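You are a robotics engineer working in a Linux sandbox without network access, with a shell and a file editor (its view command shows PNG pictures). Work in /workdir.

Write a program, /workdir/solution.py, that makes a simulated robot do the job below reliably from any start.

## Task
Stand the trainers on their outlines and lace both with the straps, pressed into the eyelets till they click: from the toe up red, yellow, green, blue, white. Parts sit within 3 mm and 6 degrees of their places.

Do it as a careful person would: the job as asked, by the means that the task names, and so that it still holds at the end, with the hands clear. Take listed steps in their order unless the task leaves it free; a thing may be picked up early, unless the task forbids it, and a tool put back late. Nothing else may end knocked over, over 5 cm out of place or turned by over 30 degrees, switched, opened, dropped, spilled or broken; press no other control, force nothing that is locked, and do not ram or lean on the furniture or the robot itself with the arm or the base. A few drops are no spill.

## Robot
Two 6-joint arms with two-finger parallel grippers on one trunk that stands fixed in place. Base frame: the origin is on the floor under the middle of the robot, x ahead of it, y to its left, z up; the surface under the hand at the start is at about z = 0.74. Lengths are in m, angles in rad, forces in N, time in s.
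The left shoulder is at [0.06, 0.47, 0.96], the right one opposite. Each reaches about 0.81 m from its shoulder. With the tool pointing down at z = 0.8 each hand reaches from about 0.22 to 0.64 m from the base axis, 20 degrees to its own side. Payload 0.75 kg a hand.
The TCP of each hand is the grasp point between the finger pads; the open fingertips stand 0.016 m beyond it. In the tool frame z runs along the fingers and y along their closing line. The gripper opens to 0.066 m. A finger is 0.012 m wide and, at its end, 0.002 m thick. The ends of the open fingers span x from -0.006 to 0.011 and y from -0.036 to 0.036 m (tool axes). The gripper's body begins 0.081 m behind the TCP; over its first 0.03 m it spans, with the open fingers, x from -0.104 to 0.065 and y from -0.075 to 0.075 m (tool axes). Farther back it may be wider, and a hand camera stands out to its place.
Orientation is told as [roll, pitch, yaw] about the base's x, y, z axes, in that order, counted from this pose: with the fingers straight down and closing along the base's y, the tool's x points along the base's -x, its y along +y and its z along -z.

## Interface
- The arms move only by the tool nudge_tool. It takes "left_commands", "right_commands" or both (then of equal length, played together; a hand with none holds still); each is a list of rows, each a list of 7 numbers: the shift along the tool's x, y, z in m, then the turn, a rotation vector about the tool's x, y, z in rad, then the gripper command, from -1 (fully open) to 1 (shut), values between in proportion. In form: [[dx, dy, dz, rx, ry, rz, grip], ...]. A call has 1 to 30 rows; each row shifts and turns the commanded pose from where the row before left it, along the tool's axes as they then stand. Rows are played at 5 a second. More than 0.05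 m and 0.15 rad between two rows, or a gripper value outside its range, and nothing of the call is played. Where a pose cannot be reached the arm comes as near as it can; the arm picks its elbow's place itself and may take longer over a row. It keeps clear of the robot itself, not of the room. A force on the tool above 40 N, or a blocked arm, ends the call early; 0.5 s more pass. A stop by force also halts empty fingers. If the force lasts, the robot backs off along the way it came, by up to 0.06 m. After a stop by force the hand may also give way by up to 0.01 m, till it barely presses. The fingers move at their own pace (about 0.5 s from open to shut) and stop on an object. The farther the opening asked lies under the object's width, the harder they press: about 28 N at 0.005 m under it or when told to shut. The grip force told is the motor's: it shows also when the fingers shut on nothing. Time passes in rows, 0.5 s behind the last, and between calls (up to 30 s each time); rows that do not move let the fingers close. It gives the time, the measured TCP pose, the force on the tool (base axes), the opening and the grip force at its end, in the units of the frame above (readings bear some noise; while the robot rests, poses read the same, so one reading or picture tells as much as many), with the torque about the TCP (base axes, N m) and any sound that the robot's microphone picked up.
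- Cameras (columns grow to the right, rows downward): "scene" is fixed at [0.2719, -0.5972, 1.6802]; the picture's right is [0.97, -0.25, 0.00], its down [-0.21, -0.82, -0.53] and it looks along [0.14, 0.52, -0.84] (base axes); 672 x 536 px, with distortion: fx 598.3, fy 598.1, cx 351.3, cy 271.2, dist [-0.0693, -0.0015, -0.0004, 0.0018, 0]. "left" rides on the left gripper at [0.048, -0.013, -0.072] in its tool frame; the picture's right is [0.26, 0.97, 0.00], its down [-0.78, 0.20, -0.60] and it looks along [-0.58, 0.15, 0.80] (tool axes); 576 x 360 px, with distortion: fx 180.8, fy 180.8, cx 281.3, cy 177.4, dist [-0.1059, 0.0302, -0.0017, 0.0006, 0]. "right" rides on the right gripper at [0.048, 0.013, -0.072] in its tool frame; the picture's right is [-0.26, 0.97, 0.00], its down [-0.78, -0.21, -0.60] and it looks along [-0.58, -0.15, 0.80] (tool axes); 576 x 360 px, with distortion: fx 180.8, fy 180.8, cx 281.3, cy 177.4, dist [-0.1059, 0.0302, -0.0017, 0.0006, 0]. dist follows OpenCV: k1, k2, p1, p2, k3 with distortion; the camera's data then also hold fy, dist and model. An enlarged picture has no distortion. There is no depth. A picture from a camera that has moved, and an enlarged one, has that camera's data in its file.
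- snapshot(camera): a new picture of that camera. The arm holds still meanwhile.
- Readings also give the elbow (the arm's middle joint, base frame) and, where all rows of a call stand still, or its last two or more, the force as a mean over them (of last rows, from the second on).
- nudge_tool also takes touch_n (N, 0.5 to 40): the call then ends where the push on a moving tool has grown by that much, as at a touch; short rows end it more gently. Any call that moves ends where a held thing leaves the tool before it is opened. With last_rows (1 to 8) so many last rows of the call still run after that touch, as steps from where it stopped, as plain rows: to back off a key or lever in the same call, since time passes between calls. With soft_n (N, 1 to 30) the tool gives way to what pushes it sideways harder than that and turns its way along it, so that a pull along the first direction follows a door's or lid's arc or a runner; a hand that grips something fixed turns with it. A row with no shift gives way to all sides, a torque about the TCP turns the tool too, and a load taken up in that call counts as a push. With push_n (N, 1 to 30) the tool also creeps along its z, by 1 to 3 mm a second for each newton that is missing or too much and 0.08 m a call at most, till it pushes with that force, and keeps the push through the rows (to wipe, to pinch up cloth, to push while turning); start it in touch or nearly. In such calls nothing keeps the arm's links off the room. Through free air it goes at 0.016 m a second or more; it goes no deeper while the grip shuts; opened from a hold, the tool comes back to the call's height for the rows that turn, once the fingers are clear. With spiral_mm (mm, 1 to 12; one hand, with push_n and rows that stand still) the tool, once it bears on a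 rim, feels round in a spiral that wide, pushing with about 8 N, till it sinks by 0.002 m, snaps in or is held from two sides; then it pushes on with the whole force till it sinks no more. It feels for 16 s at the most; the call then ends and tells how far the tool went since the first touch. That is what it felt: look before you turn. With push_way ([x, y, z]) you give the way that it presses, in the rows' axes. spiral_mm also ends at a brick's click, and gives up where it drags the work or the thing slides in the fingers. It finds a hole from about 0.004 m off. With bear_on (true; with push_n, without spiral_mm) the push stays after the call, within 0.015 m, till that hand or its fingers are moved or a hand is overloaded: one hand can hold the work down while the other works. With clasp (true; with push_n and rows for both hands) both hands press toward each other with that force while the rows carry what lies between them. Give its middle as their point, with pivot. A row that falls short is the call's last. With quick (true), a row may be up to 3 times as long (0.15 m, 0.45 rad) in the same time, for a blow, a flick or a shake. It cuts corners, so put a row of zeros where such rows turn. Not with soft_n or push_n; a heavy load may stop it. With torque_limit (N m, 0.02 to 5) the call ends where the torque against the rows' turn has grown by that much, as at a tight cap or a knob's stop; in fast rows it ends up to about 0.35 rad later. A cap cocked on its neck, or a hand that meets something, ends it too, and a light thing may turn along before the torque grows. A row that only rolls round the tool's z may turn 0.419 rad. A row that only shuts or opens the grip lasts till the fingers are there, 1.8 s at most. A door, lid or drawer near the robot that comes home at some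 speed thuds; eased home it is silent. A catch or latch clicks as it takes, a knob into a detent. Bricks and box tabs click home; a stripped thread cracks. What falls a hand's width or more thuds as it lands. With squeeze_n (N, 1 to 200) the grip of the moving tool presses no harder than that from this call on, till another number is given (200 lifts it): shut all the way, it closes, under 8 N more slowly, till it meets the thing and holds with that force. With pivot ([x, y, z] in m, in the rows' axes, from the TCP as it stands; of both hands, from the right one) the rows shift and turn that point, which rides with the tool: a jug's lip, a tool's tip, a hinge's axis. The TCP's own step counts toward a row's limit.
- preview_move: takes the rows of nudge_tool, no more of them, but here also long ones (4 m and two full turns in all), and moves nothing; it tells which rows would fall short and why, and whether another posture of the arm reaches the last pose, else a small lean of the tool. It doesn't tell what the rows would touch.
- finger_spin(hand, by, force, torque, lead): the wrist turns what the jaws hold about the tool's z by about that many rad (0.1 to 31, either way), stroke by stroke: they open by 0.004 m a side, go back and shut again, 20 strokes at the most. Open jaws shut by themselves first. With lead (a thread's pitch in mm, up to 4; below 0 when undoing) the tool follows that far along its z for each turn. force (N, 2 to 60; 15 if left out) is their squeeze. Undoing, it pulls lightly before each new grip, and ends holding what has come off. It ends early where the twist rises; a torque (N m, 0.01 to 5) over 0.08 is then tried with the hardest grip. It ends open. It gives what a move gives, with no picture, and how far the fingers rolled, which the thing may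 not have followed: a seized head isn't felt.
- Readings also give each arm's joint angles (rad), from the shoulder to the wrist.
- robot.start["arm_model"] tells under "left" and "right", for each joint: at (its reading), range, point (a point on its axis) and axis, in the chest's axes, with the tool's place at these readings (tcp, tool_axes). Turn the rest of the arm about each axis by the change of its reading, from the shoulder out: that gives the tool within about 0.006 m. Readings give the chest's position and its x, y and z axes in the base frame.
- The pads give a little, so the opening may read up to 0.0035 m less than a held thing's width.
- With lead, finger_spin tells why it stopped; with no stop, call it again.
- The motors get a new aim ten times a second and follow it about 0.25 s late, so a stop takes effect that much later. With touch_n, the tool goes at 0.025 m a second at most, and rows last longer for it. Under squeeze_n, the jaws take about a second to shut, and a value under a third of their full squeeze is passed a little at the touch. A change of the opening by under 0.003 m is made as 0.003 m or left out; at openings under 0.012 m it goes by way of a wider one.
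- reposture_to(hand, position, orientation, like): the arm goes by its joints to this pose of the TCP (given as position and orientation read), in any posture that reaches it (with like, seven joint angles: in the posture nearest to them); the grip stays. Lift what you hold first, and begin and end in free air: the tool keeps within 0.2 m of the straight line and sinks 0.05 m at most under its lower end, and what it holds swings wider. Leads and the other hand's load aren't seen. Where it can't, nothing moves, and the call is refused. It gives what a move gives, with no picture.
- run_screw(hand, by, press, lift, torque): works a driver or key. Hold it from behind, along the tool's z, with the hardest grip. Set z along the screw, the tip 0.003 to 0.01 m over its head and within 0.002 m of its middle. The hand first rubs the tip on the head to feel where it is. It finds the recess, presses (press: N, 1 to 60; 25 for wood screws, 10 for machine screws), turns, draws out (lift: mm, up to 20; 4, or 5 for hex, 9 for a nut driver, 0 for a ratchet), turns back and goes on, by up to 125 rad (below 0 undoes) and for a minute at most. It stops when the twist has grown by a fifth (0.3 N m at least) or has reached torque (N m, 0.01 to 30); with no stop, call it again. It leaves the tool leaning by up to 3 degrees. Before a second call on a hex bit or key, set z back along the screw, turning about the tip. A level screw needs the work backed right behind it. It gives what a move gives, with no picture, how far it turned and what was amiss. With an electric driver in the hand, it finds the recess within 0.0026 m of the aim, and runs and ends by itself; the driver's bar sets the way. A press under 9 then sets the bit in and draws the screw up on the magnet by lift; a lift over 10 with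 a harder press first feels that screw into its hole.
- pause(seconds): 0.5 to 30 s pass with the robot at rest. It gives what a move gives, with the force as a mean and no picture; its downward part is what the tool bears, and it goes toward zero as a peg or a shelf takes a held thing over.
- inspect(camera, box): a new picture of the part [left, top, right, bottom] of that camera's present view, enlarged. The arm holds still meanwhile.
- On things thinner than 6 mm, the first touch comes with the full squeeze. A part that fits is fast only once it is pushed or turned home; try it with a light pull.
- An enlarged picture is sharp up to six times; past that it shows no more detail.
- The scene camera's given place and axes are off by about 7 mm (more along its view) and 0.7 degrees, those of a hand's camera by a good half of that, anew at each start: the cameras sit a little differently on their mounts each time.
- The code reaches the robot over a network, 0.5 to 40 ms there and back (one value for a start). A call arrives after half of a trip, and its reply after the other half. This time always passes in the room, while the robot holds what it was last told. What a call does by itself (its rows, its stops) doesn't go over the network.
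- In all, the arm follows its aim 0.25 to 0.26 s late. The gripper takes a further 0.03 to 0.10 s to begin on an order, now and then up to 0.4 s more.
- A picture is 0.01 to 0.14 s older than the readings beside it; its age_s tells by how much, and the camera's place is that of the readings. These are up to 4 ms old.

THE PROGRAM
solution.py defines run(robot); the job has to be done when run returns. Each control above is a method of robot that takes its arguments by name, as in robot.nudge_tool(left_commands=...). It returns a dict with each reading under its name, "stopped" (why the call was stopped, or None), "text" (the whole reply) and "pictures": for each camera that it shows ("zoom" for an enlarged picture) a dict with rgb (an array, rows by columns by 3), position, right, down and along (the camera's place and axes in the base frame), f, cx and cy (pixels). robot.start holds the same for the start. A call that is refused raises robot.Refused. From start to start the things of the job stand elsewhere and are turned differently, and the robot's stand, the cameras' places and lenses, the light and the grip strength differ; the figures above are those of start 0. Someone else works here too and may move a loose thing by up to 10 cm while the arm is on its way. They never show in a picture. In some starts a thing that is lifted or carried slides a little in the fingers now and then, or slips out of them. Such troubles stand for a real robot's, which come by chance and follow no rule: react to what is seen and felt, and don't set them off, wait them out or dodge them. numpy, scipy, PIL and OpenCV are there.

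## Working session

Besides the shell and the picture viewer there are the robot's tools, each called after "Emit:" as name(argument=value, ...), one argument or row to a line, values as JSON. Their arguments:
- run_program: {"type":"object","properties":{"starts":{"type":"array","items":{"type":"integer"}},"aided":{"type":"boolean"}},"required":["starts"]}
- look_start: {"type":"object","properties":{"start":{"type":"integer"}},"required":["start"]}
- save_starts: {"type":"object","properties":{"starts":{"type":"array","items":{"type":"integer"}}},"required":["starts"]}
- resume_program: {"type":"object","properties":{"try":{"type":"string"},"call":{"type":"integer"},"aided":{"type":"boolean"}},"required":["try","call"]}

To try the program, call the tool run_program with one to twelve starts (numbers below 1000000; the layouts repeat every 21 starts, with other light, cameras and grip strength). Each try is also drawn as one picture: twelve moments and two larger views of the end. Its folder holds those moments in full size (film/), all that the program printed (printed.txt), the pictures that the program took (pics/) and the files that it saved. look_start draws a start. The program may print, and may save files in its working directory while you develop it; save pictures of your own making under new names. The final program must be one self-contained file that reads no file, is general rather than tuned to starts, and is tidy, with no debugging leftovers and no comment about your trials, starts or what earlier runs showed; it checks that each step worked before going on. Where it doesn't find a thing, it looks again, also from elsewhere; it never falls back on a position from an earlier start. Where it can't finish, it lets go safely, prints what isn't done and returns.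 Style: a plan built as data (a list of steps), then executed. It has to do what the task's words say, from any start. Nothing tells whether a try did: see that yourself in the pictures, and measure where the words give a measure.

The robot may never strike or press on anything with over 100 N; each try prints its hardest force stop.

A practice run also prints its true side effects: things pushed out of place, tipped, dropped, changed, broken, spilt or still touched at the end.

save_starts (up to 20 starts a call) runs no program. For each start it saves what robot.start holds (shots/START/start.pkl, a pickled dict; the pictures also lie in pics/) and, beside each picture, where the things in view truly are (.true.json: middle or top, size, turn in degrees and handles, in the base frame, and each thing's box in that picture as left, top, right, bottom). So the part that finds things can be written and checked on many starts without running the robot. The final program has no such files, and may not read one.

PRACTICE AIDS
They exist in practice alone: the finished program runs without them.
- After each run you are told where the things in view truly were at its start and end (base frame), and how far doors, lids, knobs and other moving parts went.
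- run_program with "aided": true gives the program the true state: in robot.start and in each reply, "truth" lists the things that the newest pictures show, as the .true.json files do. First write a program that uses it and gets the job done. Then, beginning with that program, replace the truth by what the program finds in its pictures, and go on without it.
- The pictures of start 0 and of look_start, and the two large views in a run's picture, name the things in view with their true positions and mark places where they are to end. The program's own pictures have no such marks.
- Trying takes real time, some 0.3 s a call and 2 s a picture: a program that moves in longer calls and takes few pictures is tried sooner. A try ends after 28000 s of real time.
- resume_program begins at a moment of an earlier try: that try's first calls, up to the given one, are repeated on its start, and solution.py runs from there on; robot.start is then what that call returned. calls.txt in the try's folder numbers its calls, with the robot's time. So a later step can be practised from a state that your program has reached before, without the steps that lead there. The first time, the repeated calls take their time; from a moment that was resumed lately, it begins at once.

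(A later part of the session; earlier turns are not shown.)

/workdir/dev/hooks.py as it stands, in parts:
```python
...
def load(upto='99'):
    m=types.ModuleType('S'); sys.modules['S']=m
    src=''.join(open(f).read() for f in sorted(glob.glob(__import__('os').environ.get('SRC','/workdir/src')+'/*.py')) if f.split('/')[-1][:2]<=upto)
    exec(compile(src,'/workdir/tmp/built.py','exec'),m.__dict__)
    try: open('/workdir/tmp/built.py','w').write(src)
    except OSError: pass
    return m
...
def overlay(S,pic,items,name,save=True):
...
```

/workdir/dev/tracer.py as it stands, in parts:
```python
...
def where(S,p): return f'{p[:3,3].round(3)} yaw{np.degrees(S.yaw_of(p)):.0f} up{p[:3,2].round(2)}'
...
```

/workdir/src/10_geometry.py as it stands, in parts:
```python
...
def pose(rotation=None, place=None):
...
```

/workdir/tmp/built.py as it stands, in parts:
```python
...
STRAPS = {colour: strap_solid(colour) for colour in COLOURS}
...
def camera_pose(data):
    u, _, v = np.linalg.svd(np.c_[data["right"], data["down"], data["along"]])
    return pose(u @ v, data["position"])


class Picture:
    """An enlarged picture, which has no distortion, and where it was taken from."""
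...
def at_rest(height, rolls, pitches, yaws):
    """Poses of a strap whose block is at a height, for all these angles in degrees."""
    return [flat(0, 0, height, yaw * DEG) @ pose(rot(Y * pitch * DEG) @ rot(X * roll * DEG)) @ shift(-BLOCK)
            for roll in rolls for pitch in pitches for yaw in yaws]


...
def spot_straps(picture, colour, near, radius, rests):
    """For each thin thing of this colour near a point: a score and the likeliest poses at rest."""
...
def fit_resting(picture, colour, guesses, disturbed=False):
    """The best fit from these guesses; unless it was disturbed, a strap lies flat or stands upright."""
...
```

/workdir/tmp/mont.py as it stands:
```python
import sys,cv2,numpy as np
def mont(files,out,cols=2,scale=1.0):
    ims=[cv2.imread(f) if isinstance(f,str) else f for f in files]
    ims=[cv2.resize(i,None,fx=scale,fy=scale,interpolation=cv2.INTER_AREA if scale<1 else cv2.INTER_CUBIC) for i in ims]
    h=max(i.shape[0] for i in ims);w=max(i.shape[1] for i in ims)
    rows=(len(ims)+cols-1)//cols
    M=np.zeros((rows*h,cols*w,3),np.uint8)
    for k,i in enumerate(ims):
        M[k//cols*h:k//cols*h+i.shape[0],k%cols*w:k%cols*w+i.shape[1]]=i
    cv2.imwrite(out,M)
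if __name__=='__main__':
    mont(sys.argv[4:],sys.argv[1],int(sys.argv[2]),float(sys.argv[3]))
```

View /workdir/tmp/m.png

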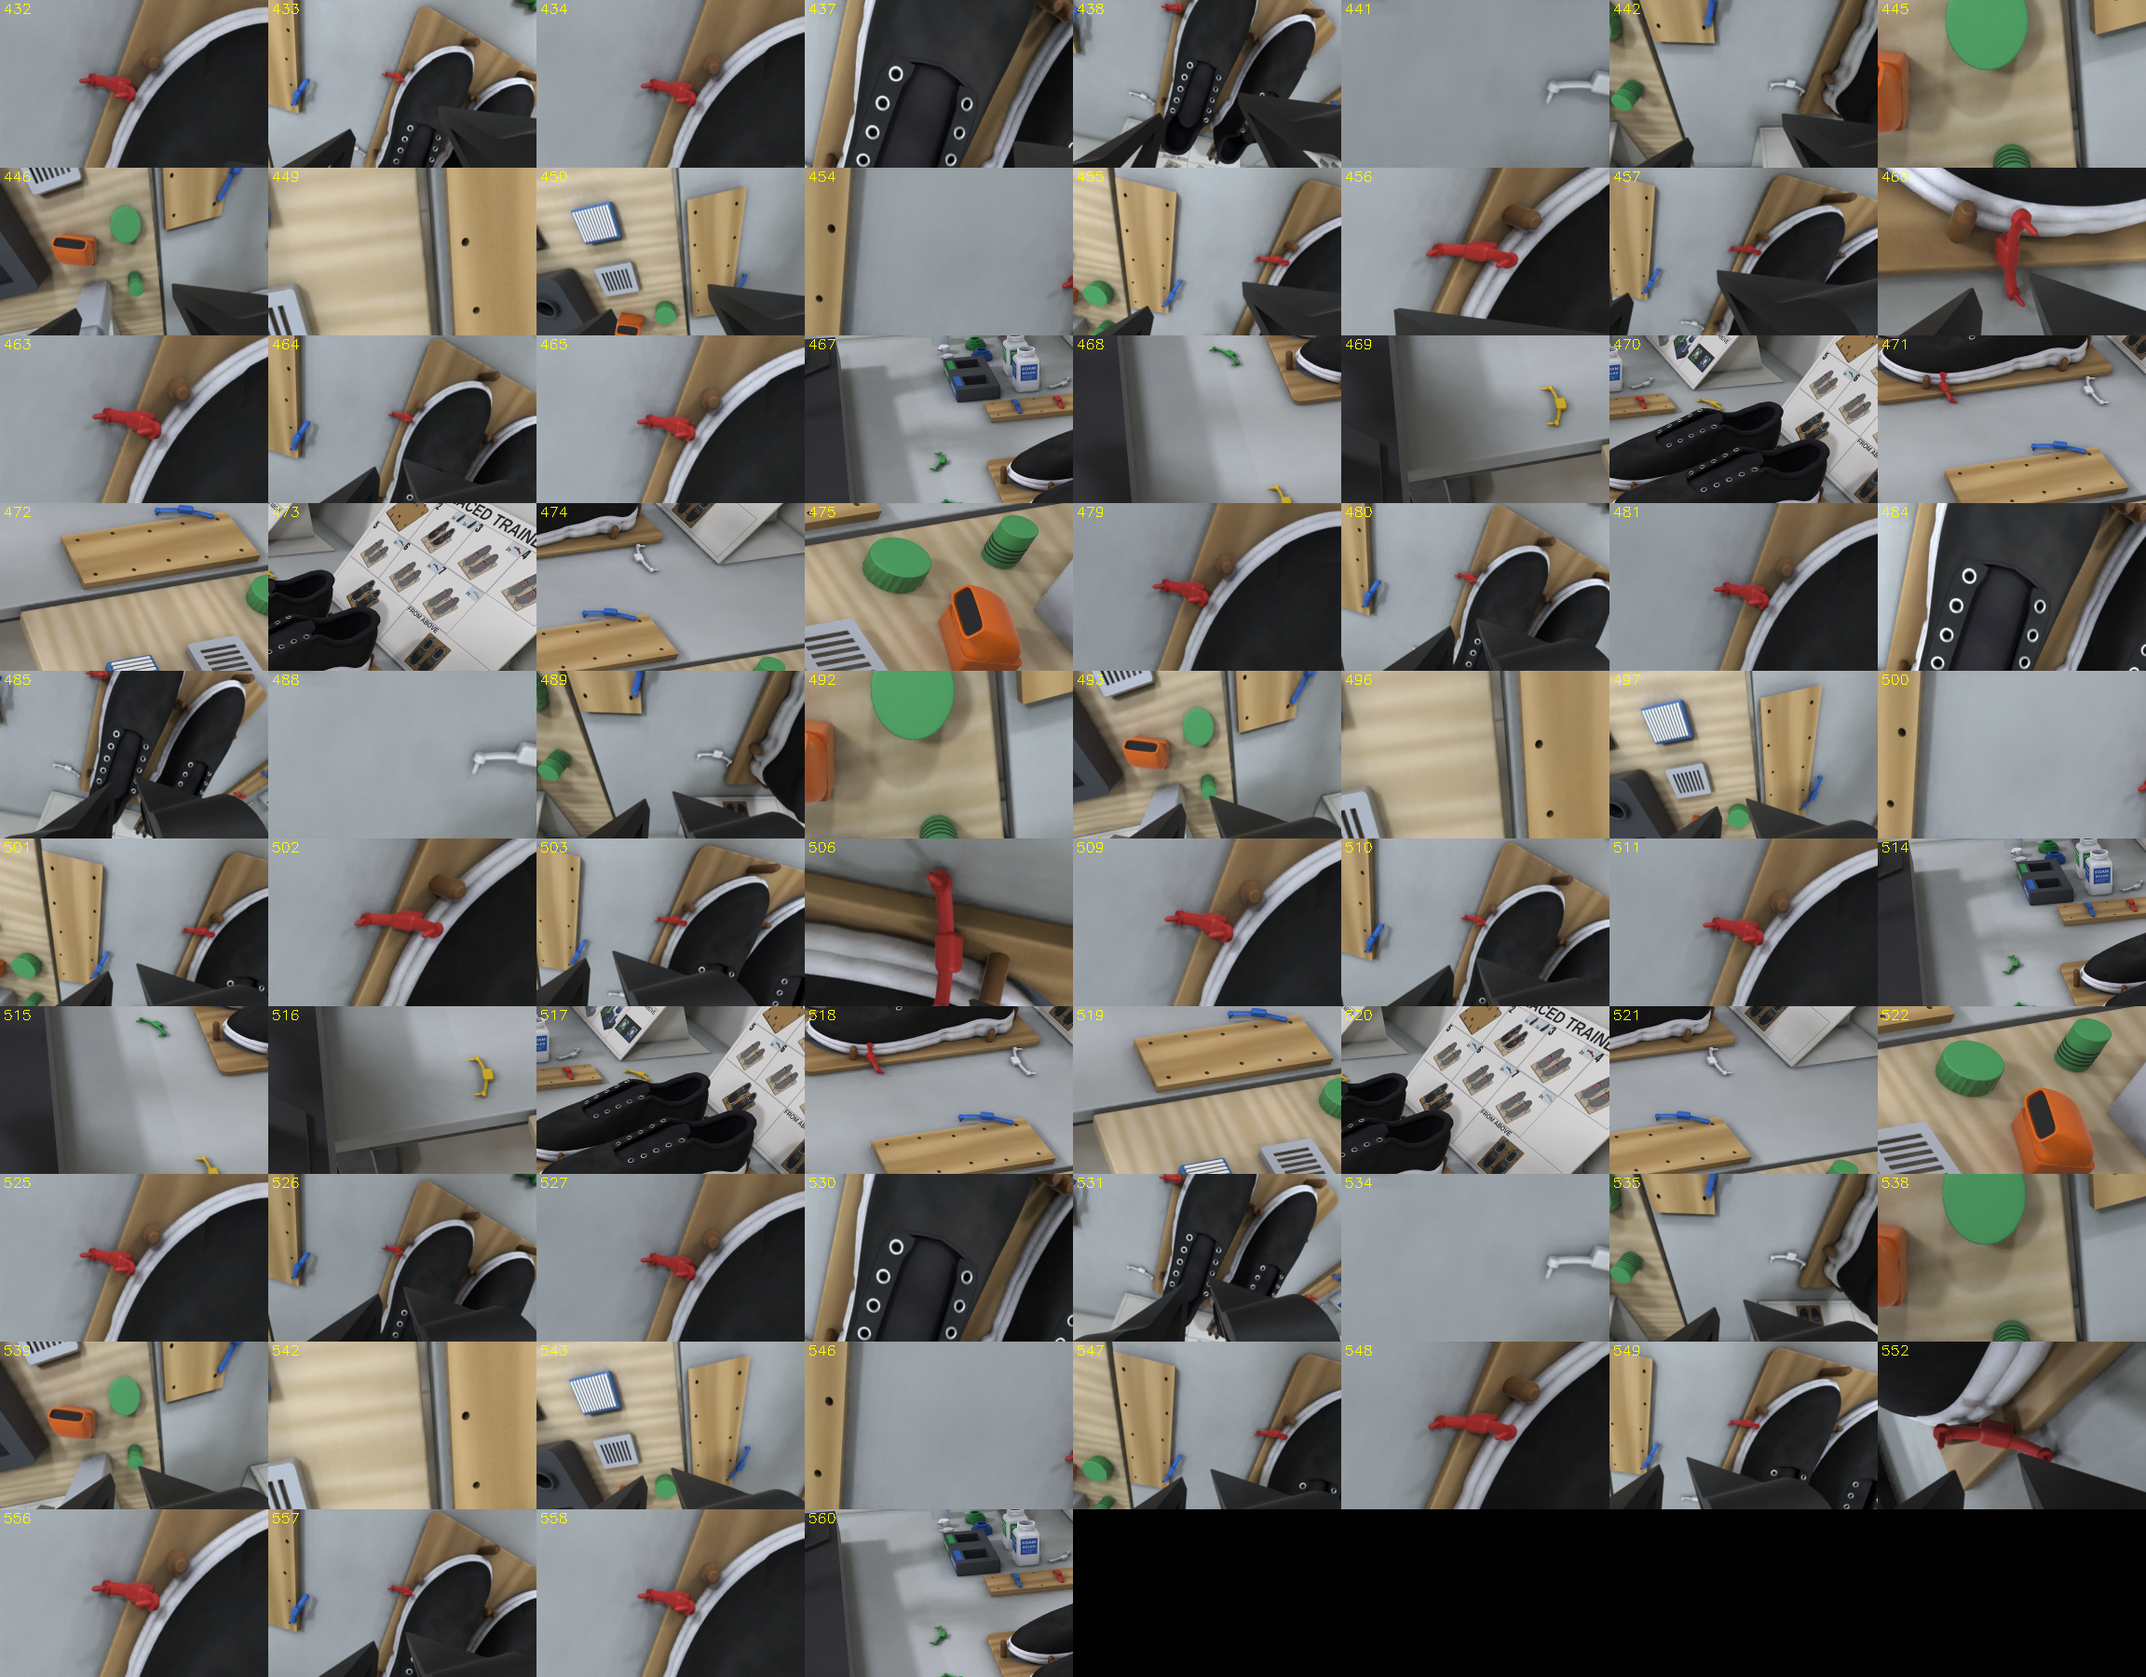

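```bash
cd /workdir; grep -H "held thing\|thud" runs/0[4-8]*/printed.txt | cut -c6-170 | sed 's/.printed.txt//' | tail -40; sed -n 48,146p src/60_spotting.py; sed -n 60,276p src/30_vision.py
```

```text
074_start134:564s note left  stopped in row 5 (left hand): the held thing left the tool; the commanded pose is now the  F [11.9 -9.3 -0.2]
074_start134:587s note left  stopped in row 5 (left hand): the held thing left the tool; the commanded pose is now the  F [11.6 -8.2  0. ]
074_start134:610s note left  stopped in row 5 (left hand): the held thing left the tool; the commanded pose is now the  F [10.5 -8.5 -0.8]
074_start134:634s note left  stopped in row 4 (left hand): the held thing left the tool; the commanded pose is now the  F [10.3 -7.4 -0.7]
074_start134:657s note left  stopped in row 5 (left hand): the held thing left the tool; the commanded pose is now the  F [10.6 -7.8  0.4]
074_start134:680s note left  stopped in row 5 (left hand): the held thing left the tool; the commanded pose is now the  F [11.  -8.   0.5]
074_start134:704s note left  stopped in row 5 (left hand): the held thing left the tool; the commanded pose is now the  F [10.2 -8.   0.5]
074_start63:347s note left  stopped in row 3 (left hand): the held thing left the tool; the commanded pose is now the  F [-1.1  0.4  3.1]
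074_start63:372s note left thud  F [ 2.1 -1.6  0.2]
074_start98:609s note right  stopped in row 5 (right hand): the held thing left the tool; the commanded pose is now the F [-10.9  -0.5   0.6]
074_start98:676s note right  stopped in row 3 (right hand): the held thing left the tool; the commanded pose is now the F [-13.4  -1.8   0.5]
074_start98:694s note right  stopped in row 1 (right hand): the held thing left the tool; the commanded pose is now the F [-7.1 -1.3  0.1]
074_start98:805s note right  stopped in row 6 (right hand): the held thing left the tool; the commanded pose is now the F [-6.6 -1.   0.2]
074_start98:826s note right  stopped in row 5 (right hand): the held thing left the tool; the commanded pose is now the F [-7.3 -1.9 -0.8]
074_start98:847s note right  stopped in row 6 (right hand): the held thing left the tool; the commanded pose is now the F [-7.5 -1.7 -0.7]
074_start98:869s note right  stopped in row 6 (right hand): the held thing left the tool; the commanded pose is now the F [-7.4 -1.  -1.2]
074_start98:890s note right  stopped in row 6 (right hand): the held thing left the tool; the commanded pose is now the F [-7. -1.  0.]
074_start98:912s note right  stopped in row 6 (right hand): the held thing left the tool; the commanded pose is now the F [-8.3 -1.9  0.4]
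074_start98:1000s note right  stopped in row 6 (right hand): the held thing left the tool; the commanded pose is now the F [-7.  -0.7 -1.1]
074_start98:1018s note right  stopped in row 1 (right hand): the held thing left the tool; the commanded pose is now the F [ 3.4  1.7 -0.2]
074_start98:1038s note right  stopped in row 6 (right hand): the held thing left the tool; the commanded pose is now the F [-7.2 -0.9  0.6]
074_start98:1058s note right  stopped in row 6 (right hand): the held thing left the tool; the commanded pose is now the F [-7.1 -0.8 -0.9]
075_start140:401s note right  stopped in row 4 (right hand): the held thing left the tool; the commanded pose is now the F [ 7.2  2.5 -0.1]
075_start140:425s note right  stopped in row 6 (right hand): the held thing left the tool; the commanded pose is now the F [ 4.9  2.9 -0.2]
075_start140:487s note right  stopped in row 6 (right hand): the held thing left the tool; the commanded pose is now the F [ 4.1 -0.2  1.2]
075_start143:592s note right thud stopped in row 19 (right hand): the held thing left the tool; the commanded pose is now th F [ 3.1 -0.1  0.7]
075_start152:197s note left thud stopped in row 11 (left hand): the held thing left the tool; the commanded pose is now the F [ 3.3 -2.4  1.9]
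075_start152:338s note left  stopped in row 1 (left hand): the held thing left the tool; the commanded pose is now the  F [ 2.3 -2.6  1.7]
075_start152:983s note left  stopped in row 4 (left hand): the held thing left the tool; the commanded pose is now the  F [-19.3   5.5  -4.6]
075_start152:1606s note left  stopped in row 3 (left hand): the held thing left the tool; the commanded pose is now the  F [-10.3   4.5  -3.6]
075_start152:1638s note left  stopped in row 5 (left hand): the held thing left the tool; the commanded pose is now the  F [15.3 -4.9  0.3]
075_start152:1668s note left thud stopped in row 14 (left hand): the held thing left the tool; the commanded pose is now the F [ 4.3 -4.6  2.6]
075_start165:534s note left  stopped in row 6 (left hand): the held thing left the tool; the commanded pose is now the  F [-6.9  2.7 -1.5]
075_start165:576s note left  stopped in row 5 (left hand): the held thing left the tool; the commanded pose is now the  F [-9.1  3.2 -1.7]
075_start165:1005s note right  stopped in row 6 (right hand): the held thing left the tool; the commanded pose is now the F [-2.4  0.4  0.8]
075_start98:447s note right  stopped in row 5 (right hand): the held thing left the tool; the commanded pose is now the F [-4.2  0.  -0.6]
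075_start98:469s note right  stopped in row 5 (right hand): the held thing left the tool; the commanded pose is now the F [-4.2 -0.6 -1.8]
075_start98:558s note right  stopped in row 5 (right hand): the held thing left the tool; the commanded pose is now the F [1.5 0.  0.7]
083_start150:425s note right  stopped in row 4 (right hand): the held thing left the tool; the commanded pose is now the F [-5.9 -2.3 -0.7]
083_start98:485s note right  stopped in row 5 (right hand): the held thing left the tool; the commanded pose is now the F [-3.7 -0.9 -0.5]
    heat = blur(cv2.morphologyEx(np.minimum(relief, 2), cv2.MORPH_OPEN, square(3.5 * MM * scale)), 3 * MM * scale)
    return np.argwhere((heat == cv2.dilate(heat, square(0.014 * scale))) & (heat > 0.5))[:, ::-1]


def spot_straps(picture, colour, near, radius, rests):
    """For each thin thing of this colour near a point: a score and the likeliest poses at rest."""
    white = colour == "white"
    scale = picture.f / max(picture.local(near)[2], 0.05)
    peaks = specks(picture, colour, scale)
    peaks = peaks[np.linalg.norm((picture.on_level(peaks, near[2]) - near)[:, :2], axis=1) < radius]
    relief = blur(ridges(picture, colour, (0.007 if white else 0.022) * scale), 0.4 * MM * scale)
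    full = 0.02 + (0.27 * picture.layer(colour) if white else 0.55 * relief)
    middles = np.array([lump.mean(0) for lump in STRAPS[colour].lumps])
    middles = np.array([carry(rest, middles) for rest in rests]) + Z * white * 2 * MM
    blocks = middles[:, 0]
    nudges = lattice([-4 * MM] * 2, [4 * MM] * 2, 1.2 * MM) * scale
    weights = np.ones(middles.shape[:2])
    weights[np.ix_(rests[:, 2, 2] > 0.9, [2, 7])] = 0
    weights[:, 0] = not white
    found = []
    for peak in peaks:
        if colour_at(picture, peak) != colour:
            continue
        places = picture.on_level(np.tile(peak, (len(rests), 1)), blocks[:, 2])
        inside = picture.project(middles + (places - blocks)[:, None])
        along = unit(inside[:, [1]] - inside[:, [6]]) * 8 * MM * scale
        across = along[..., ::-1] * [1, -1]
        band = inside[:, [4, 9]]
        beside = np.hstack([band + across, band - across, inside[:, [1]] + along, inside[:, [6]] - along])
        on, off = (sample(relief, uv.reshape(1, -1, 2) + nudges[:, None]).reshape(len(nudges), *uv.shape[:2])
                   for uv in (inside, beside))
        on, off = (np.minimum(levels / full[peak[1], peak[0]], 1) for levels in (on, off))
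        scores = (on * weights).sum(2) / weights.sum(1) - 0.7 * off.mean(2) - 0.3 * off.max(2)
        best = np.argsort(-scores.max(0))[:4 + len(rests) // 100]
        places = picture.on_level(peak + nudges[scores.argmax(0)[best]], blocks[best, 2])
        found.append((scores.max(), [shift(p - blocks[k]) @ rests[k] for p, k in zip(places, best)]))
    found.sort(key=lambda entry: -entry[0])
    return [(score, poses) for k, (score, poses) in enumerate(found)
            if score > 0.3 and all(gap(poses[0], other[0]) > 0.03 for _, other in found[:k])]


def fit_resting(picture, colour, guesses, disturbed=False):
    """The best fit from these guesses; unless it was disturbed, a strap lies flat or stands upright."""
    fits = []
    for guess in guesses:
        level = abs(guess[2, 1:3]).max() > np.cos(7 * DEG)
        if level:
            doubt = spread([5, 10, 5], [1.5, 8, 1.5]) if is_lying(guess) else spread([5, 5, 6], [2, 4, 8])
            fits.append((0.04, Fit(picture, STRAPS[colour], colour, guess, doubt, 2.5 * MM)))
        if disturbed or not level:
            fits.append((0, Fit(picture, STRAPS[colour], colour, guess, spread(8, [15, 8, 8]), 2.5 * MM)))
    return max(fits, key=lambda entry: entry[0] + entry[1].support)[1]


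def fit_threaded(picture, colour, guesses):
    """The best fit from these guesses of a strap whose pins are hidden in the eyelets."""
    return max((Fit(picture, SEATED[colour], colour, guess, spread(5, 4), 2 * MM) for guess in guesses),
               key=lambda fit: fit.support)


def fit_held(picture, colour, guess, doubt):
    """Fit a strap that the fingers hold; if that is unclear, start from nearby too."""
    best = Fit(picture, STRAPS[colour], colour, guess, doubt, 2 * MM)
    starts = [(shift(picture.pose[:3, 1] * sign * off * MM) @ guess, doubt, 1.2 * MM)
              for off in (1.5, 3, 4.5, 6) for sign in (1, -1)]
    starts += [(turned(guess, Y * pitch * DEG), 4 * doubt, 7 * MM) for pitch in (0, 20, -20, 40, -40)]
    for start in starts:
        if best.support < 0.7:
            best = max(best, Fit(picture, STRAPS[colour], colour, *start), key=lambda fit: fit.support)
    return best


def has_ends(picture, colour, strap):
    """Whether what looks like a strap ends at its heads, as a streak of light does not."""
    heads, beyond = (
        sample(picture.layer(colour), picture.project(carry(strap, np.array(
            [X * end * (PIN_SPAN[colour] / 2 + more) + lattice([-MM, -MM, MM], [MM, MM, 3 * MM], MM)
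             for end in (-1, 1)])))).mean(1) for more in (0, 8 * MM))
    return abs(heads - beyond).max() > 0.08


class Kerbs:
    """The edges of the racks and the board near a point, from a picture taken over it."""

    def __init__(self, picture, point):
        self.low = point[:2] - 0.05
        top, foot = (Map(picture, self.low, self.low + 0.1, height, MM).layer("wood") for height in (RACK, TABLE))
        wood = cv2.morphologyEx(np.uint8(np.minimum(top, foot) > 0.5), cv2.MORPH_OPEN, square(5))
        inside, outside = (np.minimum(cv2.distanceTransform(mask, cv2.DIST_L2, 3), 50) for mask in (wood, 1 - wood))
        self.depths = (inside - outside) * MM

    def inside(self, points):
        """How far within the wood's edge these points are, seen from above."""
        return sample(self.depths, ((points[:, :2] - self.low) / MM)[None])[0]

    def intrusion(self, points):
        return np.minimum(self.inside(points), RACK - points[:, 2]).max()



    def layer(self, name):
        """A grey picture that is high where the pixels look like the named stuff."""
        if name not in self.layers:
            r, g, b = cv2.split(blur(self.rgb.astype(np.float32), 0.7))
            light = (r + g + b + 60) / 2
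            total = light if self.evens_out_light else 200
            self.layers[name] = {
                "red": lambda: (r - 1.5 * g + 0.5 * b) / total,
                "yellow": lambda: ((r + g) / 2 - b) / total,
                "green": lambda: (g - (r + b) / 2) / total,
                "blue": lambda: (b - r) / total,
                "white": lambda: (np.minimum(np.minimum(r, g), b) - 1.5 * np.maximum(r - b - light / 8, 0)) / 255,
                "metal": lambda: np.minimum(np.minimum(r, g), b) / 255,
                "finger": lambda: -np.minimum(np.maximum(np.maximum(r, g), b), 130) / 255,
                "paint": lambda: (b - r) / total,
                "wood": lambda: is_wood(*(np.log(blur(c, 1.3) + 10) for c in (r, g, b))),
            }[name]()
        return self.layers[name]


def sample(layer, uv):
    uv = uv.astype(np.float32)
    return cv2.remap(layer, uv[..., 0], uv[..., 1], cv2.INTER_LINEAR,
                     borderMode=cv2.BORDER_REPLICATE)


def nearest_edges(layer, uv, normals, reach, shaded):
    """How far along each normal the layer falls off most steeply, and how steeply.

    A shaded thing may also be darker than what lies behind it.
    """
    s = np.arange(-np.ceil(reach) - 1, np.ceil(reach) + 2)
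    values = sample(layer, uv[:, None] + s[None, :, None] * normals[:, None])
    fall, s = values[:, :-2] - values[:, 2:], s[1:-1]
    if shaded:
        fall = np.maximum(fall, -0.8 * fall)
    k = np.clip((fall * np.exp(-(s / reach) ** 2)).argmax(1), 1, len(s) - 2)
    before, peak, after = (fall[np.arange(len(k)), k + d] for d in (-1, 0, 1))
    fine = (after - before) / (2 * np.maximum(2 * peak - before - after, 1e-6))
    return s[k] + np.clip(fine, -1, 1), peak


class Fit:
    """A shape's pose, refined from a guess by the edges in one picture.

    doubt: how far the guess may be off, as shifts and turns in the shape's axes.
    reach: how far from the guess an edge is looked for at first.
    support and count tell the share and the number of outline points that lie on an edge.
    """

    def __init__(self, picture, shape, stuff, guess, doubt, reach, contrast=0.02):
        self.picture, self.pose = picture, guess
        self.support, self.count = 0.0, 0
        stiffness = 1 / np.asarray(doubt, float) ** 2
        layer = picture.layer(stuff)
        first = reach * picture.pixels_per_metre(carry(guess, shape.points.mean(0)))
        reaches = [r for r in first * 0.62 ** np.arange(8) if r > 3.5] + [3.5, 3, 3]
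        for r in reaches:
            points, normals = shape.outline(picture, self.pose)
            uv = picture.project(carry(self.pose, points))
            seen = picture.shows(uv)
            if seen.sum() < 12:
                return
            points, normals, uv = points[seen], normals[seen], uv[seen]
            along, steep = nearest_edges(blur(layer, r / 10) if r > 8 else layer, uv, normals, r,
                                         stuff == "white")
            targets = uv + normals * along[:, None]
            clear = np.clip(steep / max(np.percentile(steep, 60), 1e-4), 0, 1) ** 2
            scale = max(r / 4, 0.7)
            for _ in range(3):
                world = carry(self.pose, points)
                miss = ((picture.project(world) - targets) * normals).sum(1)
                p = picture.local(world)
                pull = np.c_[normals, -(normals * p[:, :2]).sum(1) / p[:, 2]] * picture.f / p[:, 2:]
                pull = pull @ picture.pose[:3, :3].T @ self.pose[:3, :3]
                slope = np.c_[pull, np.cross(points, pull)]
                weight = clear / (scale ** 2 + miss ** 2) / 4
                self.pose = self.pose @ step(-np.linalg.solve(
                    slope.T @ (slope * weight[:, None]) + np.diag(stiffness),
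                    slope.T @ (weight * miss) + stiffness * between(guess, self.pose)))
        tangents = normals[:, ::-1] * [1, -1]
        askew = abs(sample(layer, (targets + tangents)[None]) - sample(layer, (targets - tangents)[None]))[0]
        agree = (abs(miss) < 1.3) & (steep > contrast) & (askew < 0.7 * steep)
        self.support, self.count = agree.mean(), int(agree.sum())


def spread(shifts, turns):
    """Six uncertainties from millimetres and degrees, each one number or three."""
    return np.r_[np.broadcast_to(shifts, 3) * MM, np.broadcast_to(turns, 3) * DEG]


def slide(picture, solid, stuff, where, reach, part=None):
    """The shift in pixels, up to reach, that best lays a silhouette on the picture."""
    scale = picture.pixels_per_metre(carry(where, solid.points.mean(0)))
    fine, wide = max(0.4 * MM * scale, 1), 1.8 * MM * scale
    mask = solid.mask(picture, where).astype(np.float32)
    pattern = blur(mask, fine) - blur(mask, wide)
    if part is not None:
        pattern *= part
    layer = picture.layer(stuff)
    pad = int(reach * scale)
    seen = (picture.hidden == 0).astype(np.float32)
    detail = seen * (blur(layer, fine) - blur(layer * seen, wide) / (blur(seen, wide) + 1e-3))
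    detail = cv2.copyMakeBorder(detail, *[pad] * 4, cv2.BORDER_CONSTANT, value=0)
    return np.array(cv2.minMaxLoc(cv2.matchTemplate(detail, pattern, cv2.TM_CCORR))[3], float) - pad


def bright_rings(picture, diameter):
    """Middles of the bright rings of about this many pixels that lie on black."""
    layer = picture.layer("metal")
    size = int(diameter) | 1
    ridges = cv2.morphologyEx(layer, cv2.MORPH_TOPHAT, np.ones((size, size), np.uint8))
    bright = ((ridges > 0.13) & (layer - ridges < 0.27)).astype(np.uint8)
    stats = cv2.connectedComponentsWithStats(bright)[2]
    found = []
    for x, y, w, h, _ in stats[1:]:
        if 0.55 * diameter < max(w, h) < 1.9 * diameter and min(w, h) > 0.25 * diameter:
            middle = np.array([x + (w - 1) / 2, y + (h - 1) / 2])
            if layer[int(middle[1] + 0.5), int(middle[0] + 0.5)] < 0.75 * layer[y:y + h, x:x + w].max():
                found.append(middle)
    return np.array(found).reshape(-1, 2)


def spot_eyelets(picture, eyelets, near, radius):
    """Roughly, the pose of a trainer whose eyelets lie within radius of a point."""
    model, floor = eyelets.points, near[2] - eyelets.points[:, 2].mean()
    uv = bright_rings(picture, 8.3 * MM * picture.pixels_per_metre(near))
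    uv = uv[np.linalg.norm(picture.on_level(uv, near[2]) - near, axis=1) < radius]
    if len(uv) < 6:
        return None
    places = np.array([picture.on_level(uv, floor + point[2])[:, :2] for point in model])
    best, best_score = None, 5.0
    for a, b in ((0, 6), (1, 7), (2, 8), (3, 9), (0, 1), (4, 5), (8, 9)):
        span = (model[b] - model[a])[:2]
        seen = places[b][None] - places[a][:, None]
        fitting = abs(np.linalg.norm(seen, axis=2) / np.linalg.norm(span) - 1) < 0.15
        for i, j in zip(*np.nonzero(fitting)):
            yaw = np.arctan2(*seen[i, j][::-1]) - np.arctan2(*span[::-1])
            middle = places[a, i] + places[b, j] - (rot(Z * yaw) @ (model[a] + model[b]))[:2]
            guess = flat(*middle / 2, floor, yaw)
            misses = np.linalg.norm(places - carry(guess, model)[:, None, :2], axis=2)
            score = np.exp(-(misses.min(1) / (6 * MM)) ** 2).sum()
            if score > best_score:
                best, best_score = guess, score
    return best


def fit_eyelets(picture, eyelets, guess, doubt, reach=6 * MM):
    """Fit a trainer by its rings, each sought within reach of where the guess has it."""
    layer, middles, targets = picture.layer("metal"), [], []
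    for middle, _, spokes in eyelets.rings():
        scale = picture.pixels_per_metre(carry(guess, middle))
        shifts = scale * lattice([-reach] * 2, [reach] * 2, 0.4 * MM)[:, None]
        inner, wire, outer = (picture.project(carry(guess, middle + k * spokes)) + shifts
                              for k in (0.45, 1, 1.55))
        ridge = sample(layer, wire) - np.maximum(sample(layer, inner), sample(layer, outer))
        score = (np.clip(ridge, -0.05, 0.15) * picture.shows(wire)).mean(1)
        if score.max() > 0.05:
            middles.append(middle)
            targets.append(picture.project(carry(guess, middle))
                           + shifts[score > 0.93 * score.max(), 0].mean(0))
    centre = shift(eyelets.points.mean(0))

    def residuals(six):
        seen = picture.project(carry(guess @ centre @ step(six) @ inverse(centre), middles))
        return np.r_[(seen - targets).ravel() / (0.3 * MM * scale), six / doubt]

    if middles:
        six = least_squares(residuals, np.zeros(6), x_scale=0.01, loss="soft_l1").x
        six = least_squares(residuals, six, x_scale=0.01, loss="cauchy").x
        guess = guess @ centre @ step(six) @ inverse(centre)
    return Fit(picture, eyelets, "metal", guess, doubt, 0.8 * MM)


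def find_eyelets(picture, eyelets, near, radius):
    """The pose of a trainer near a point; the rows look alike, so their neighbours are tried too."""
    guess = spot_eyelets(picture, eyelets, near, radius)
    if guess is None:
        return None
    row = (eyelets.pairs[2] - eyelets.pairs[1]).mean(0)
    fits = [fit_eyelets(picture, eyelets, guess @ shift(k * row), spread(15, 8), 8 * MM)
            for k in (0, -1, 1)]
    return max(fits, key=lambda fit: fit.count).pose


class Map:
    """A level of the room seen from above, redrawn from a picture."""

    def __init__(self, picture, low, high, height, spacing):
        self.picture, self.low, self.spacing = picture, np.array(low[:2]), spacing
        x, y = np.meshgrid(*(np.arange(a, b, spacing) for a, b in zip(low[:2], high[:2])))
        self.points = np.stack([x, y, np.full_like(x, height)], -1)
        self.uv = picture.project(self.points)

    def layer(self, name):
        fine = self.spacing * self.picture.pixels_per_metre(self.points.mean((0, 1)))
        return sample(blur(self.picture.layer(name), 0.3 * fine), self.uv)


def spot_board(picture):
    """Roughly, the pose of the point midway between the two outlines."""
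    seen = Map(picture, *WORKSPACE, BOARD, 3 * MM)
    paint, best = np.clip(seen.layer("paint"), -0.35, 0), (0.05, None)
    edges = (paint - blur(paint, 5)) * picture.shows(seen.uv)
    for yaw in np.arange(-20, 21, 2.5) * DEG:
        pattern = np.zeros((89, 109), np.float32)
        for side in (-1, 1):
            points = (Outline(side > 0).points + Y * side * OUTLINES_APART / 2) @ rot(Z * yaw).T
            cv2.fillPoly(pattern, [np.round(points[:, :2] / seen.spacing + [54, 44]).astype(int)], 1)
        pattern -= blur(pattern, 5)
        match = cv2.matchTemplate(edges, pattern / (pattern ** 2).sum(), cv2.TM_CCORR)
        _, score, _, (column, row) = cv2.minMaxLoc(match)
        if score > best[0]:
            best = score, flat(*seen.points[row + 44, column + 54], yaw)
    return best[1]
```

```bash
cd /workdir; for r in $(grep -l thud runs/0[6-8]*/printed.txt); do echo "== $r"; grep -E "grasp |thud|check_hold|confirm|seek_near|put_aside|pinch|lift |scene_hints|checkpoint" $r | grep -B5 -A4 thud | cut -c1-150 | tr -s ' '; done 2>&1 | head -120; ls -d runs/0[6-8]*/rec.pkl | wc -l
```

```text
== runs/062_start46/printed.txt
424s confirm True sup 0.98/170 [ 0.285 -0.264 0.743] yaw24 up[ 0.41 -0.91 0. ]
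 grasp L-ends slant60 lean0 flip1 askew0 trouble 0.04 kerb -50.0 jams 0
436s pinch True w15.0
437s check_hold True w15.0 sup 0.97/295 [-0.1 -3.3 -1.4] [-3.4 -0.1 0.1]
437s lift True w15.0
441s note right thud stopped in row 11 (right hand): the held thing left the tool; the commanded pose is now th F [2. 0.8 0.8]
447s confirm True sup 0.95/167 [ 0.319 -0.213 0.743] yaw88 up[ 1. -0.03 -0. ]
 grasp L-ends slant54 lean0 flip1 askew0 trouble 0.00 kerb -50.0 jams 0
458s pinch True w15.0
459s check_hold True w15.0 sup 0.95/280 [-0.1 -0.6 -0.7] [-0.6 0.1 0. ]
== runs/062_start55/printed.txt
496s confirm True sup 0.90/160 [0.615 0.412 0.743] yaw154 up[0.43 0.9 0.01]
 grasp S-pin slant120 lean0 flip-1 askew15 trouble 0.09 kerb -50.0 jams 0
507s pinch True w1.6
509s check_hold True w1.6 sup 0.99/352 [-1.8 8.3 3.6] [ 3.4 0.5 20.4]
509s lift True w1.6
521s note left thud stopped in row 30 (left hand): the held thing left the tool; the commanded pose is now the F [ 6.2 -1.7 2.5]
521s check_hold False w0.0 nofit [-1.8 8.3 3.6] [ 3.4 0.5 20.4]
521s put_aside False [0.4 0.216 0.927] yaw-42 up[-0.63 -0.77 -0.11]
528s confirm False sup 0.07/4 [0.373 0.164 0.777] yaw-96 up[-0.09 -0.9 0.42]
528s confirm False sup 0.27/9 [0.357 0.125 0.777] yaw-84 up[ 0.09 -0.9 0.42]
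== runs/062_start77/printed.txt
478s confirm True sup 0.95/173 [0.633 0.409 0.742] yaw2 up[ 0.03 -1. 0.01]
 grasp S-ends slant54 lean0 flip-1 askew15 trouble 0.11 kerb -50.0 jams 0
489s pinch True w14.8
491s check_hold True w14.8 sup 0.97/70 [-0. -1.1 -2.5] [-1.1 1.2 -0.6]
491s lift True w14.8
495s note left thud stopped in row 16 (left hand): the held thing left the tool; the commanded pose is now the F [-18.6 11.7 -3.9]
500s confirm True sup 0.97/147 [0.727 0.315 0.746] yaw-9 up[-0.15 -0.99 -0.02]
 grasp S-hgt slant90 lean38 flip-1 askew10 trouble 0.06 kerb -50.0 jams 0
510s pinch True w9.9
511s check_hold True w9.9 sup 0.94/173 [-2.9 -0.3 0. ] [ 1.3 0.3 -1.5]
== runs/074_start63/printed.txt
347s lift False w0.0
352s confirm True sup 0.96/149 [0.737 0.281 0.746] yaw77 up[ 0.97 -0.23 -0.01]
 grasp S-pin slant135 lean0 flip1 askew10 trouble 0.11 kerb -50.0 jams 0
362s pinch True w1.4
370s lift False w1.4
372s note left thud F [ 2.1 -1.6 0.2]
375s confirm False sup 0.28/27 [0.692 0.308 0.774] yaw-24 up[ 0.65 -0.29 0.71]
375s confirm True sup 0.94/179 [0.689 0.303 0.745] yaw-176 up[-0.08 1. 0.05]
 grasp S-hgt slant90 lean-38 flip1 askew0 trouble 0.11 kerb -50.0 jams 0
385s pinch True w10.0
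== runs/075_start143/printed.txt
569s confirm True sup 0.99/133 [ 0.562 -0.364 0.755] yaw90 up[-0.01 0. 1. ]
 grasp L-ends slant46 lean0 flip1 askew0 trouble 0.00 kerb -8.2 jams 0
580s pinch True w14.8
582s check_hold True w14.8 sup 0.97/254 [-0.1 -2. 1.5] [ 9.7 -0.4 0.7]
582s lift True w14.8
592s note right thud stopped in row 19 (right hand): the held thing left the tool; the commanded pose is now th F [ 3.1 -0.1 0.7]
592s check_hold False w0.0 nofit [-0.1 -2. 1.5] [ 9.7 -0.4 0.7]
592s put_aside False [ 0.435 -0.237 0.917] yaw80 up[ 0.99 -0.17 -0. ]
598s seek_near False [ 0.435 -0.237 0.74 ]
602s scene_hints blue strap of the left trainer [[(0.627), (-0.242)], [(0.397), (-0.553)], [(0.42), (-0.587)], [(0.595), (-0.273)]]
== runs/075_start152/printed.txt
166s confirm True sup 0.96/157 [0.661 0.314 0.742] yaw-172 up[-0.14 0.99 -0.01]
 grasp S-hgt slant90 lean-15 flip-1 askew10 trouble 0.00 kerb -50.0 jams 0
178s pinch True w9.9
180s check_hold True w9.9 sup 0.93/138 [-0.7 -0.6 0. ] [ 1.2 0.8 -0.2]
180s lift True w9.9
197s note left thud stopped in row 11 (left hand): the held thing left the tool; the commanded pose is now the F [ 3.3 -2.4 1.9]
197s check_hold False w0.0 nofit [-0.7 -0.6 0. ] [ 1.2 0.8 -0.2]
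197s put_aside False [0.422 0.18 0.92 ] yaw82 up[ 0.98 -0.14 0.1 ]
204s confirm True sup 0.94/117 [0.397 0.159 0.754] yaw27 up[-0. 0. -1.]
 grasp S-wid slant-180 lean0 flip1 askew0 trouble 0.00 kerb -50.0 jams 0
--
1644s confirm True sup 0.80/111 [0.515 0.28 0.767] yaw82 up[-0.15 -0.01 0.99]
 grasp S-wid slant-0 lean0 flip-1 askew0 trouble 0.00 kerb -19.3 jams 1
1654s pinch True w7.9
1656s check_hold True w7.9 sup 0.71/73 [-2. 0.4 8.4] [-5.8 22.3 0.6]
1656s lift True w7.9
1668s note left thud stopped in row 14 (left hand): the held thing left the tool; the commanded pose is now the F [ 4.3 -4.6 2.6]
1668s check_hold False w0.0 nofit [-2. 0.4 8.4] [-5.8 22.3 0.6]
1668s put_aside False [0.369 0.197 0.914] yaw153 up[-0.18 -0.27 0.95]
1673s confirm True sup 0.93/173 [0.312 0.172 0.745] yaw124 up[0.83 0.55 0.04]
 grasp L-ends slant60 lean0 flip1 askew0 trouble 0.00 kerb -50.0 jams 0
18
```

```bash
cd /workdir; cat > tmp/prop.py <<'E'
import sys,glob,json,time; sys.path.insert(0,'/workdir/dev')
from hooks import *; from tracer import where
S=load()
def pic(run,n):
    f=f'/workdir/runs/{run}/pics/{n:03d}_zoom'; d=json.load(open(f+'.json')); d['rgb']=cv2.imread(f+'.png')[...,::-1].copy(); return S.Picture(d,S.camera_pose(d))
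PROP=np.array(S.at_rest(S.TABLE+0.03,range(0,360,45),(35,50,65),range(0,360,15)))
ims=[]
for n in map(int,sys.argv[1:]):
    p=pic('084_start1020',n); near=np.array([0.483,-0.17,0.75])
    for name,R in(('old',S.FALLEN),('prop',PROP)):
        t=time.time(); sp=S.spot_straps(p,'red',near,0.09,R)
        if not sp: print(n,name,'none'); ims.append(cv2.resize(p.rgb[...,::-1],(384,240))); continue
        f=max((S.fit_resting(p,'red',g,True) for _,g in sp[:3]),key=lambda f:f.support); f=S.fit_resting(p,'red',[f.pose],True)
        print(n,name,f'{sp[0][0]:.2f} sup {f.support:.2f}/{f.count}',where(S,f.pose),'x',f.pose[:3,0].round(2),f'{time.time()-t:.1f}s')
        ims.append(cv2.resize(overlay(S,p,[(S.STRAPS['red'],f.pose)],'',False),(384,240)))
ims+=[0*ims[0]]*(-len(ims)%4)
cv2.imwrite('/workdir/tmp/m.png',np.vstack([np.hstack(ims[i:i+4]) for i in range(0,len(ims),4)]))
E
python3 tmp/prop.py 419 432 456 463 460 506 552 502
```

```text
419 old 0.83 sup 0.63/62 [ 0.479 -0.167  0.752] yaw107 up[-0.25  0.87  0.44] x [-0.13  0.42 -0.9 ] 0.1s
419 prop 0.83 sup 0.88/77 [ 0.479 -0.167  0.767] yaw-70 up[-0.32  0.83 -0.45] x [ 0.15 -0.43 -0.89] 0.2s
432 old 0.77 sup 0.32/29 [ 0.476 -0.165  0.775] yaw77 up[-0.07  0.78  0.62] x [ 0.14  0.63 -0.77] 0.1s
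432 prop 0.93 sup 0.91/79 [ 0.479 -0.166  0.767] yaw-70 up[-0.32  0.83 -0.46] x [ 0.16 -0.43 -0.89] 0.1s
456 old 0.97 sup 0.65/80 [ 0.482 -0.16   0.766] yaw92 up[-0.48  0.03  0.88] x [-0.03  1.   -0.05] 0.1s
456 prop 0.96 sup 0.87/111 [ 0.482 -0.165  0.772] yaw-69 up[-0.31  0.83 -0.46] x [ 0.16 -0.43 -0.89] 0.1s
463 old 0.85 sup 0.32/32 [ 0.479 -0.163  0.764] yaw82 up[-0.12  0.75  0.65] x [ 0.09  0.66 -0.74] 0.1s
463 prop 0.92 sup 0.89/92 [ 0.479 -0.166  0.769] yaw-70 up[-0.32  0.83 -0.46] x [ 0.16 -0.43 -0.89] 0.2s
460 old 0.91 sup 0.50/78 [ 0.493 -0.173  0.756] yaw-108 up[-0.8   0.34  0.49] x [-0.3  -0.94  0.15] 0.3s
460 prop 0.95 sup 0.96/149 [ 0.487 -0.179  0.768] yaw-70 up[-0.28  0.83 -0.48] x [ 0.17 -0.45 -0.88] 0.2s
506 old 0.90 sup 0.44/64 [ 0.489 -0.164  0.754] yaw96 up[-0.05 -0.07  1.  ] x [-0.1   0.99  0.07] 0.4s
506 prop 0.91 sup 0.81/137 [ 0.49  -0.175  0.772] yaw-71 up[-0.28  0.81 -0.51] x [ 0.16 -0.48 -0.86] 0.2s
552 old 0.93 sup 0.62/99 [ 0.476 -0.165  0.77 ] yaw-64 up[0.98 0.06 0.21] x [ 0.21 -0.44 -0.87] 0.1s
552 prop 0.94 sup 0.78/137 [ 0.484 -0.17   0.774] yaw-67 up[-0.28  0.83 -0.48] x [ 0.19 -0.44 -0.88] 0.2s
502 old 0.98 sup 0.62/75 [ 0.483 -0.158  0.763] yaw91 up[-0.49  0.07  0.87] x [-0.01  1.   -0.08] 0.1s
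502 prop 0.97 sup 0.93/115 [ 0.482 -0.165  0.771] yaw-69 up[-0.31  0.83 -0.46] x [ 0.16 -0.43 -0.89] 0.1s
```

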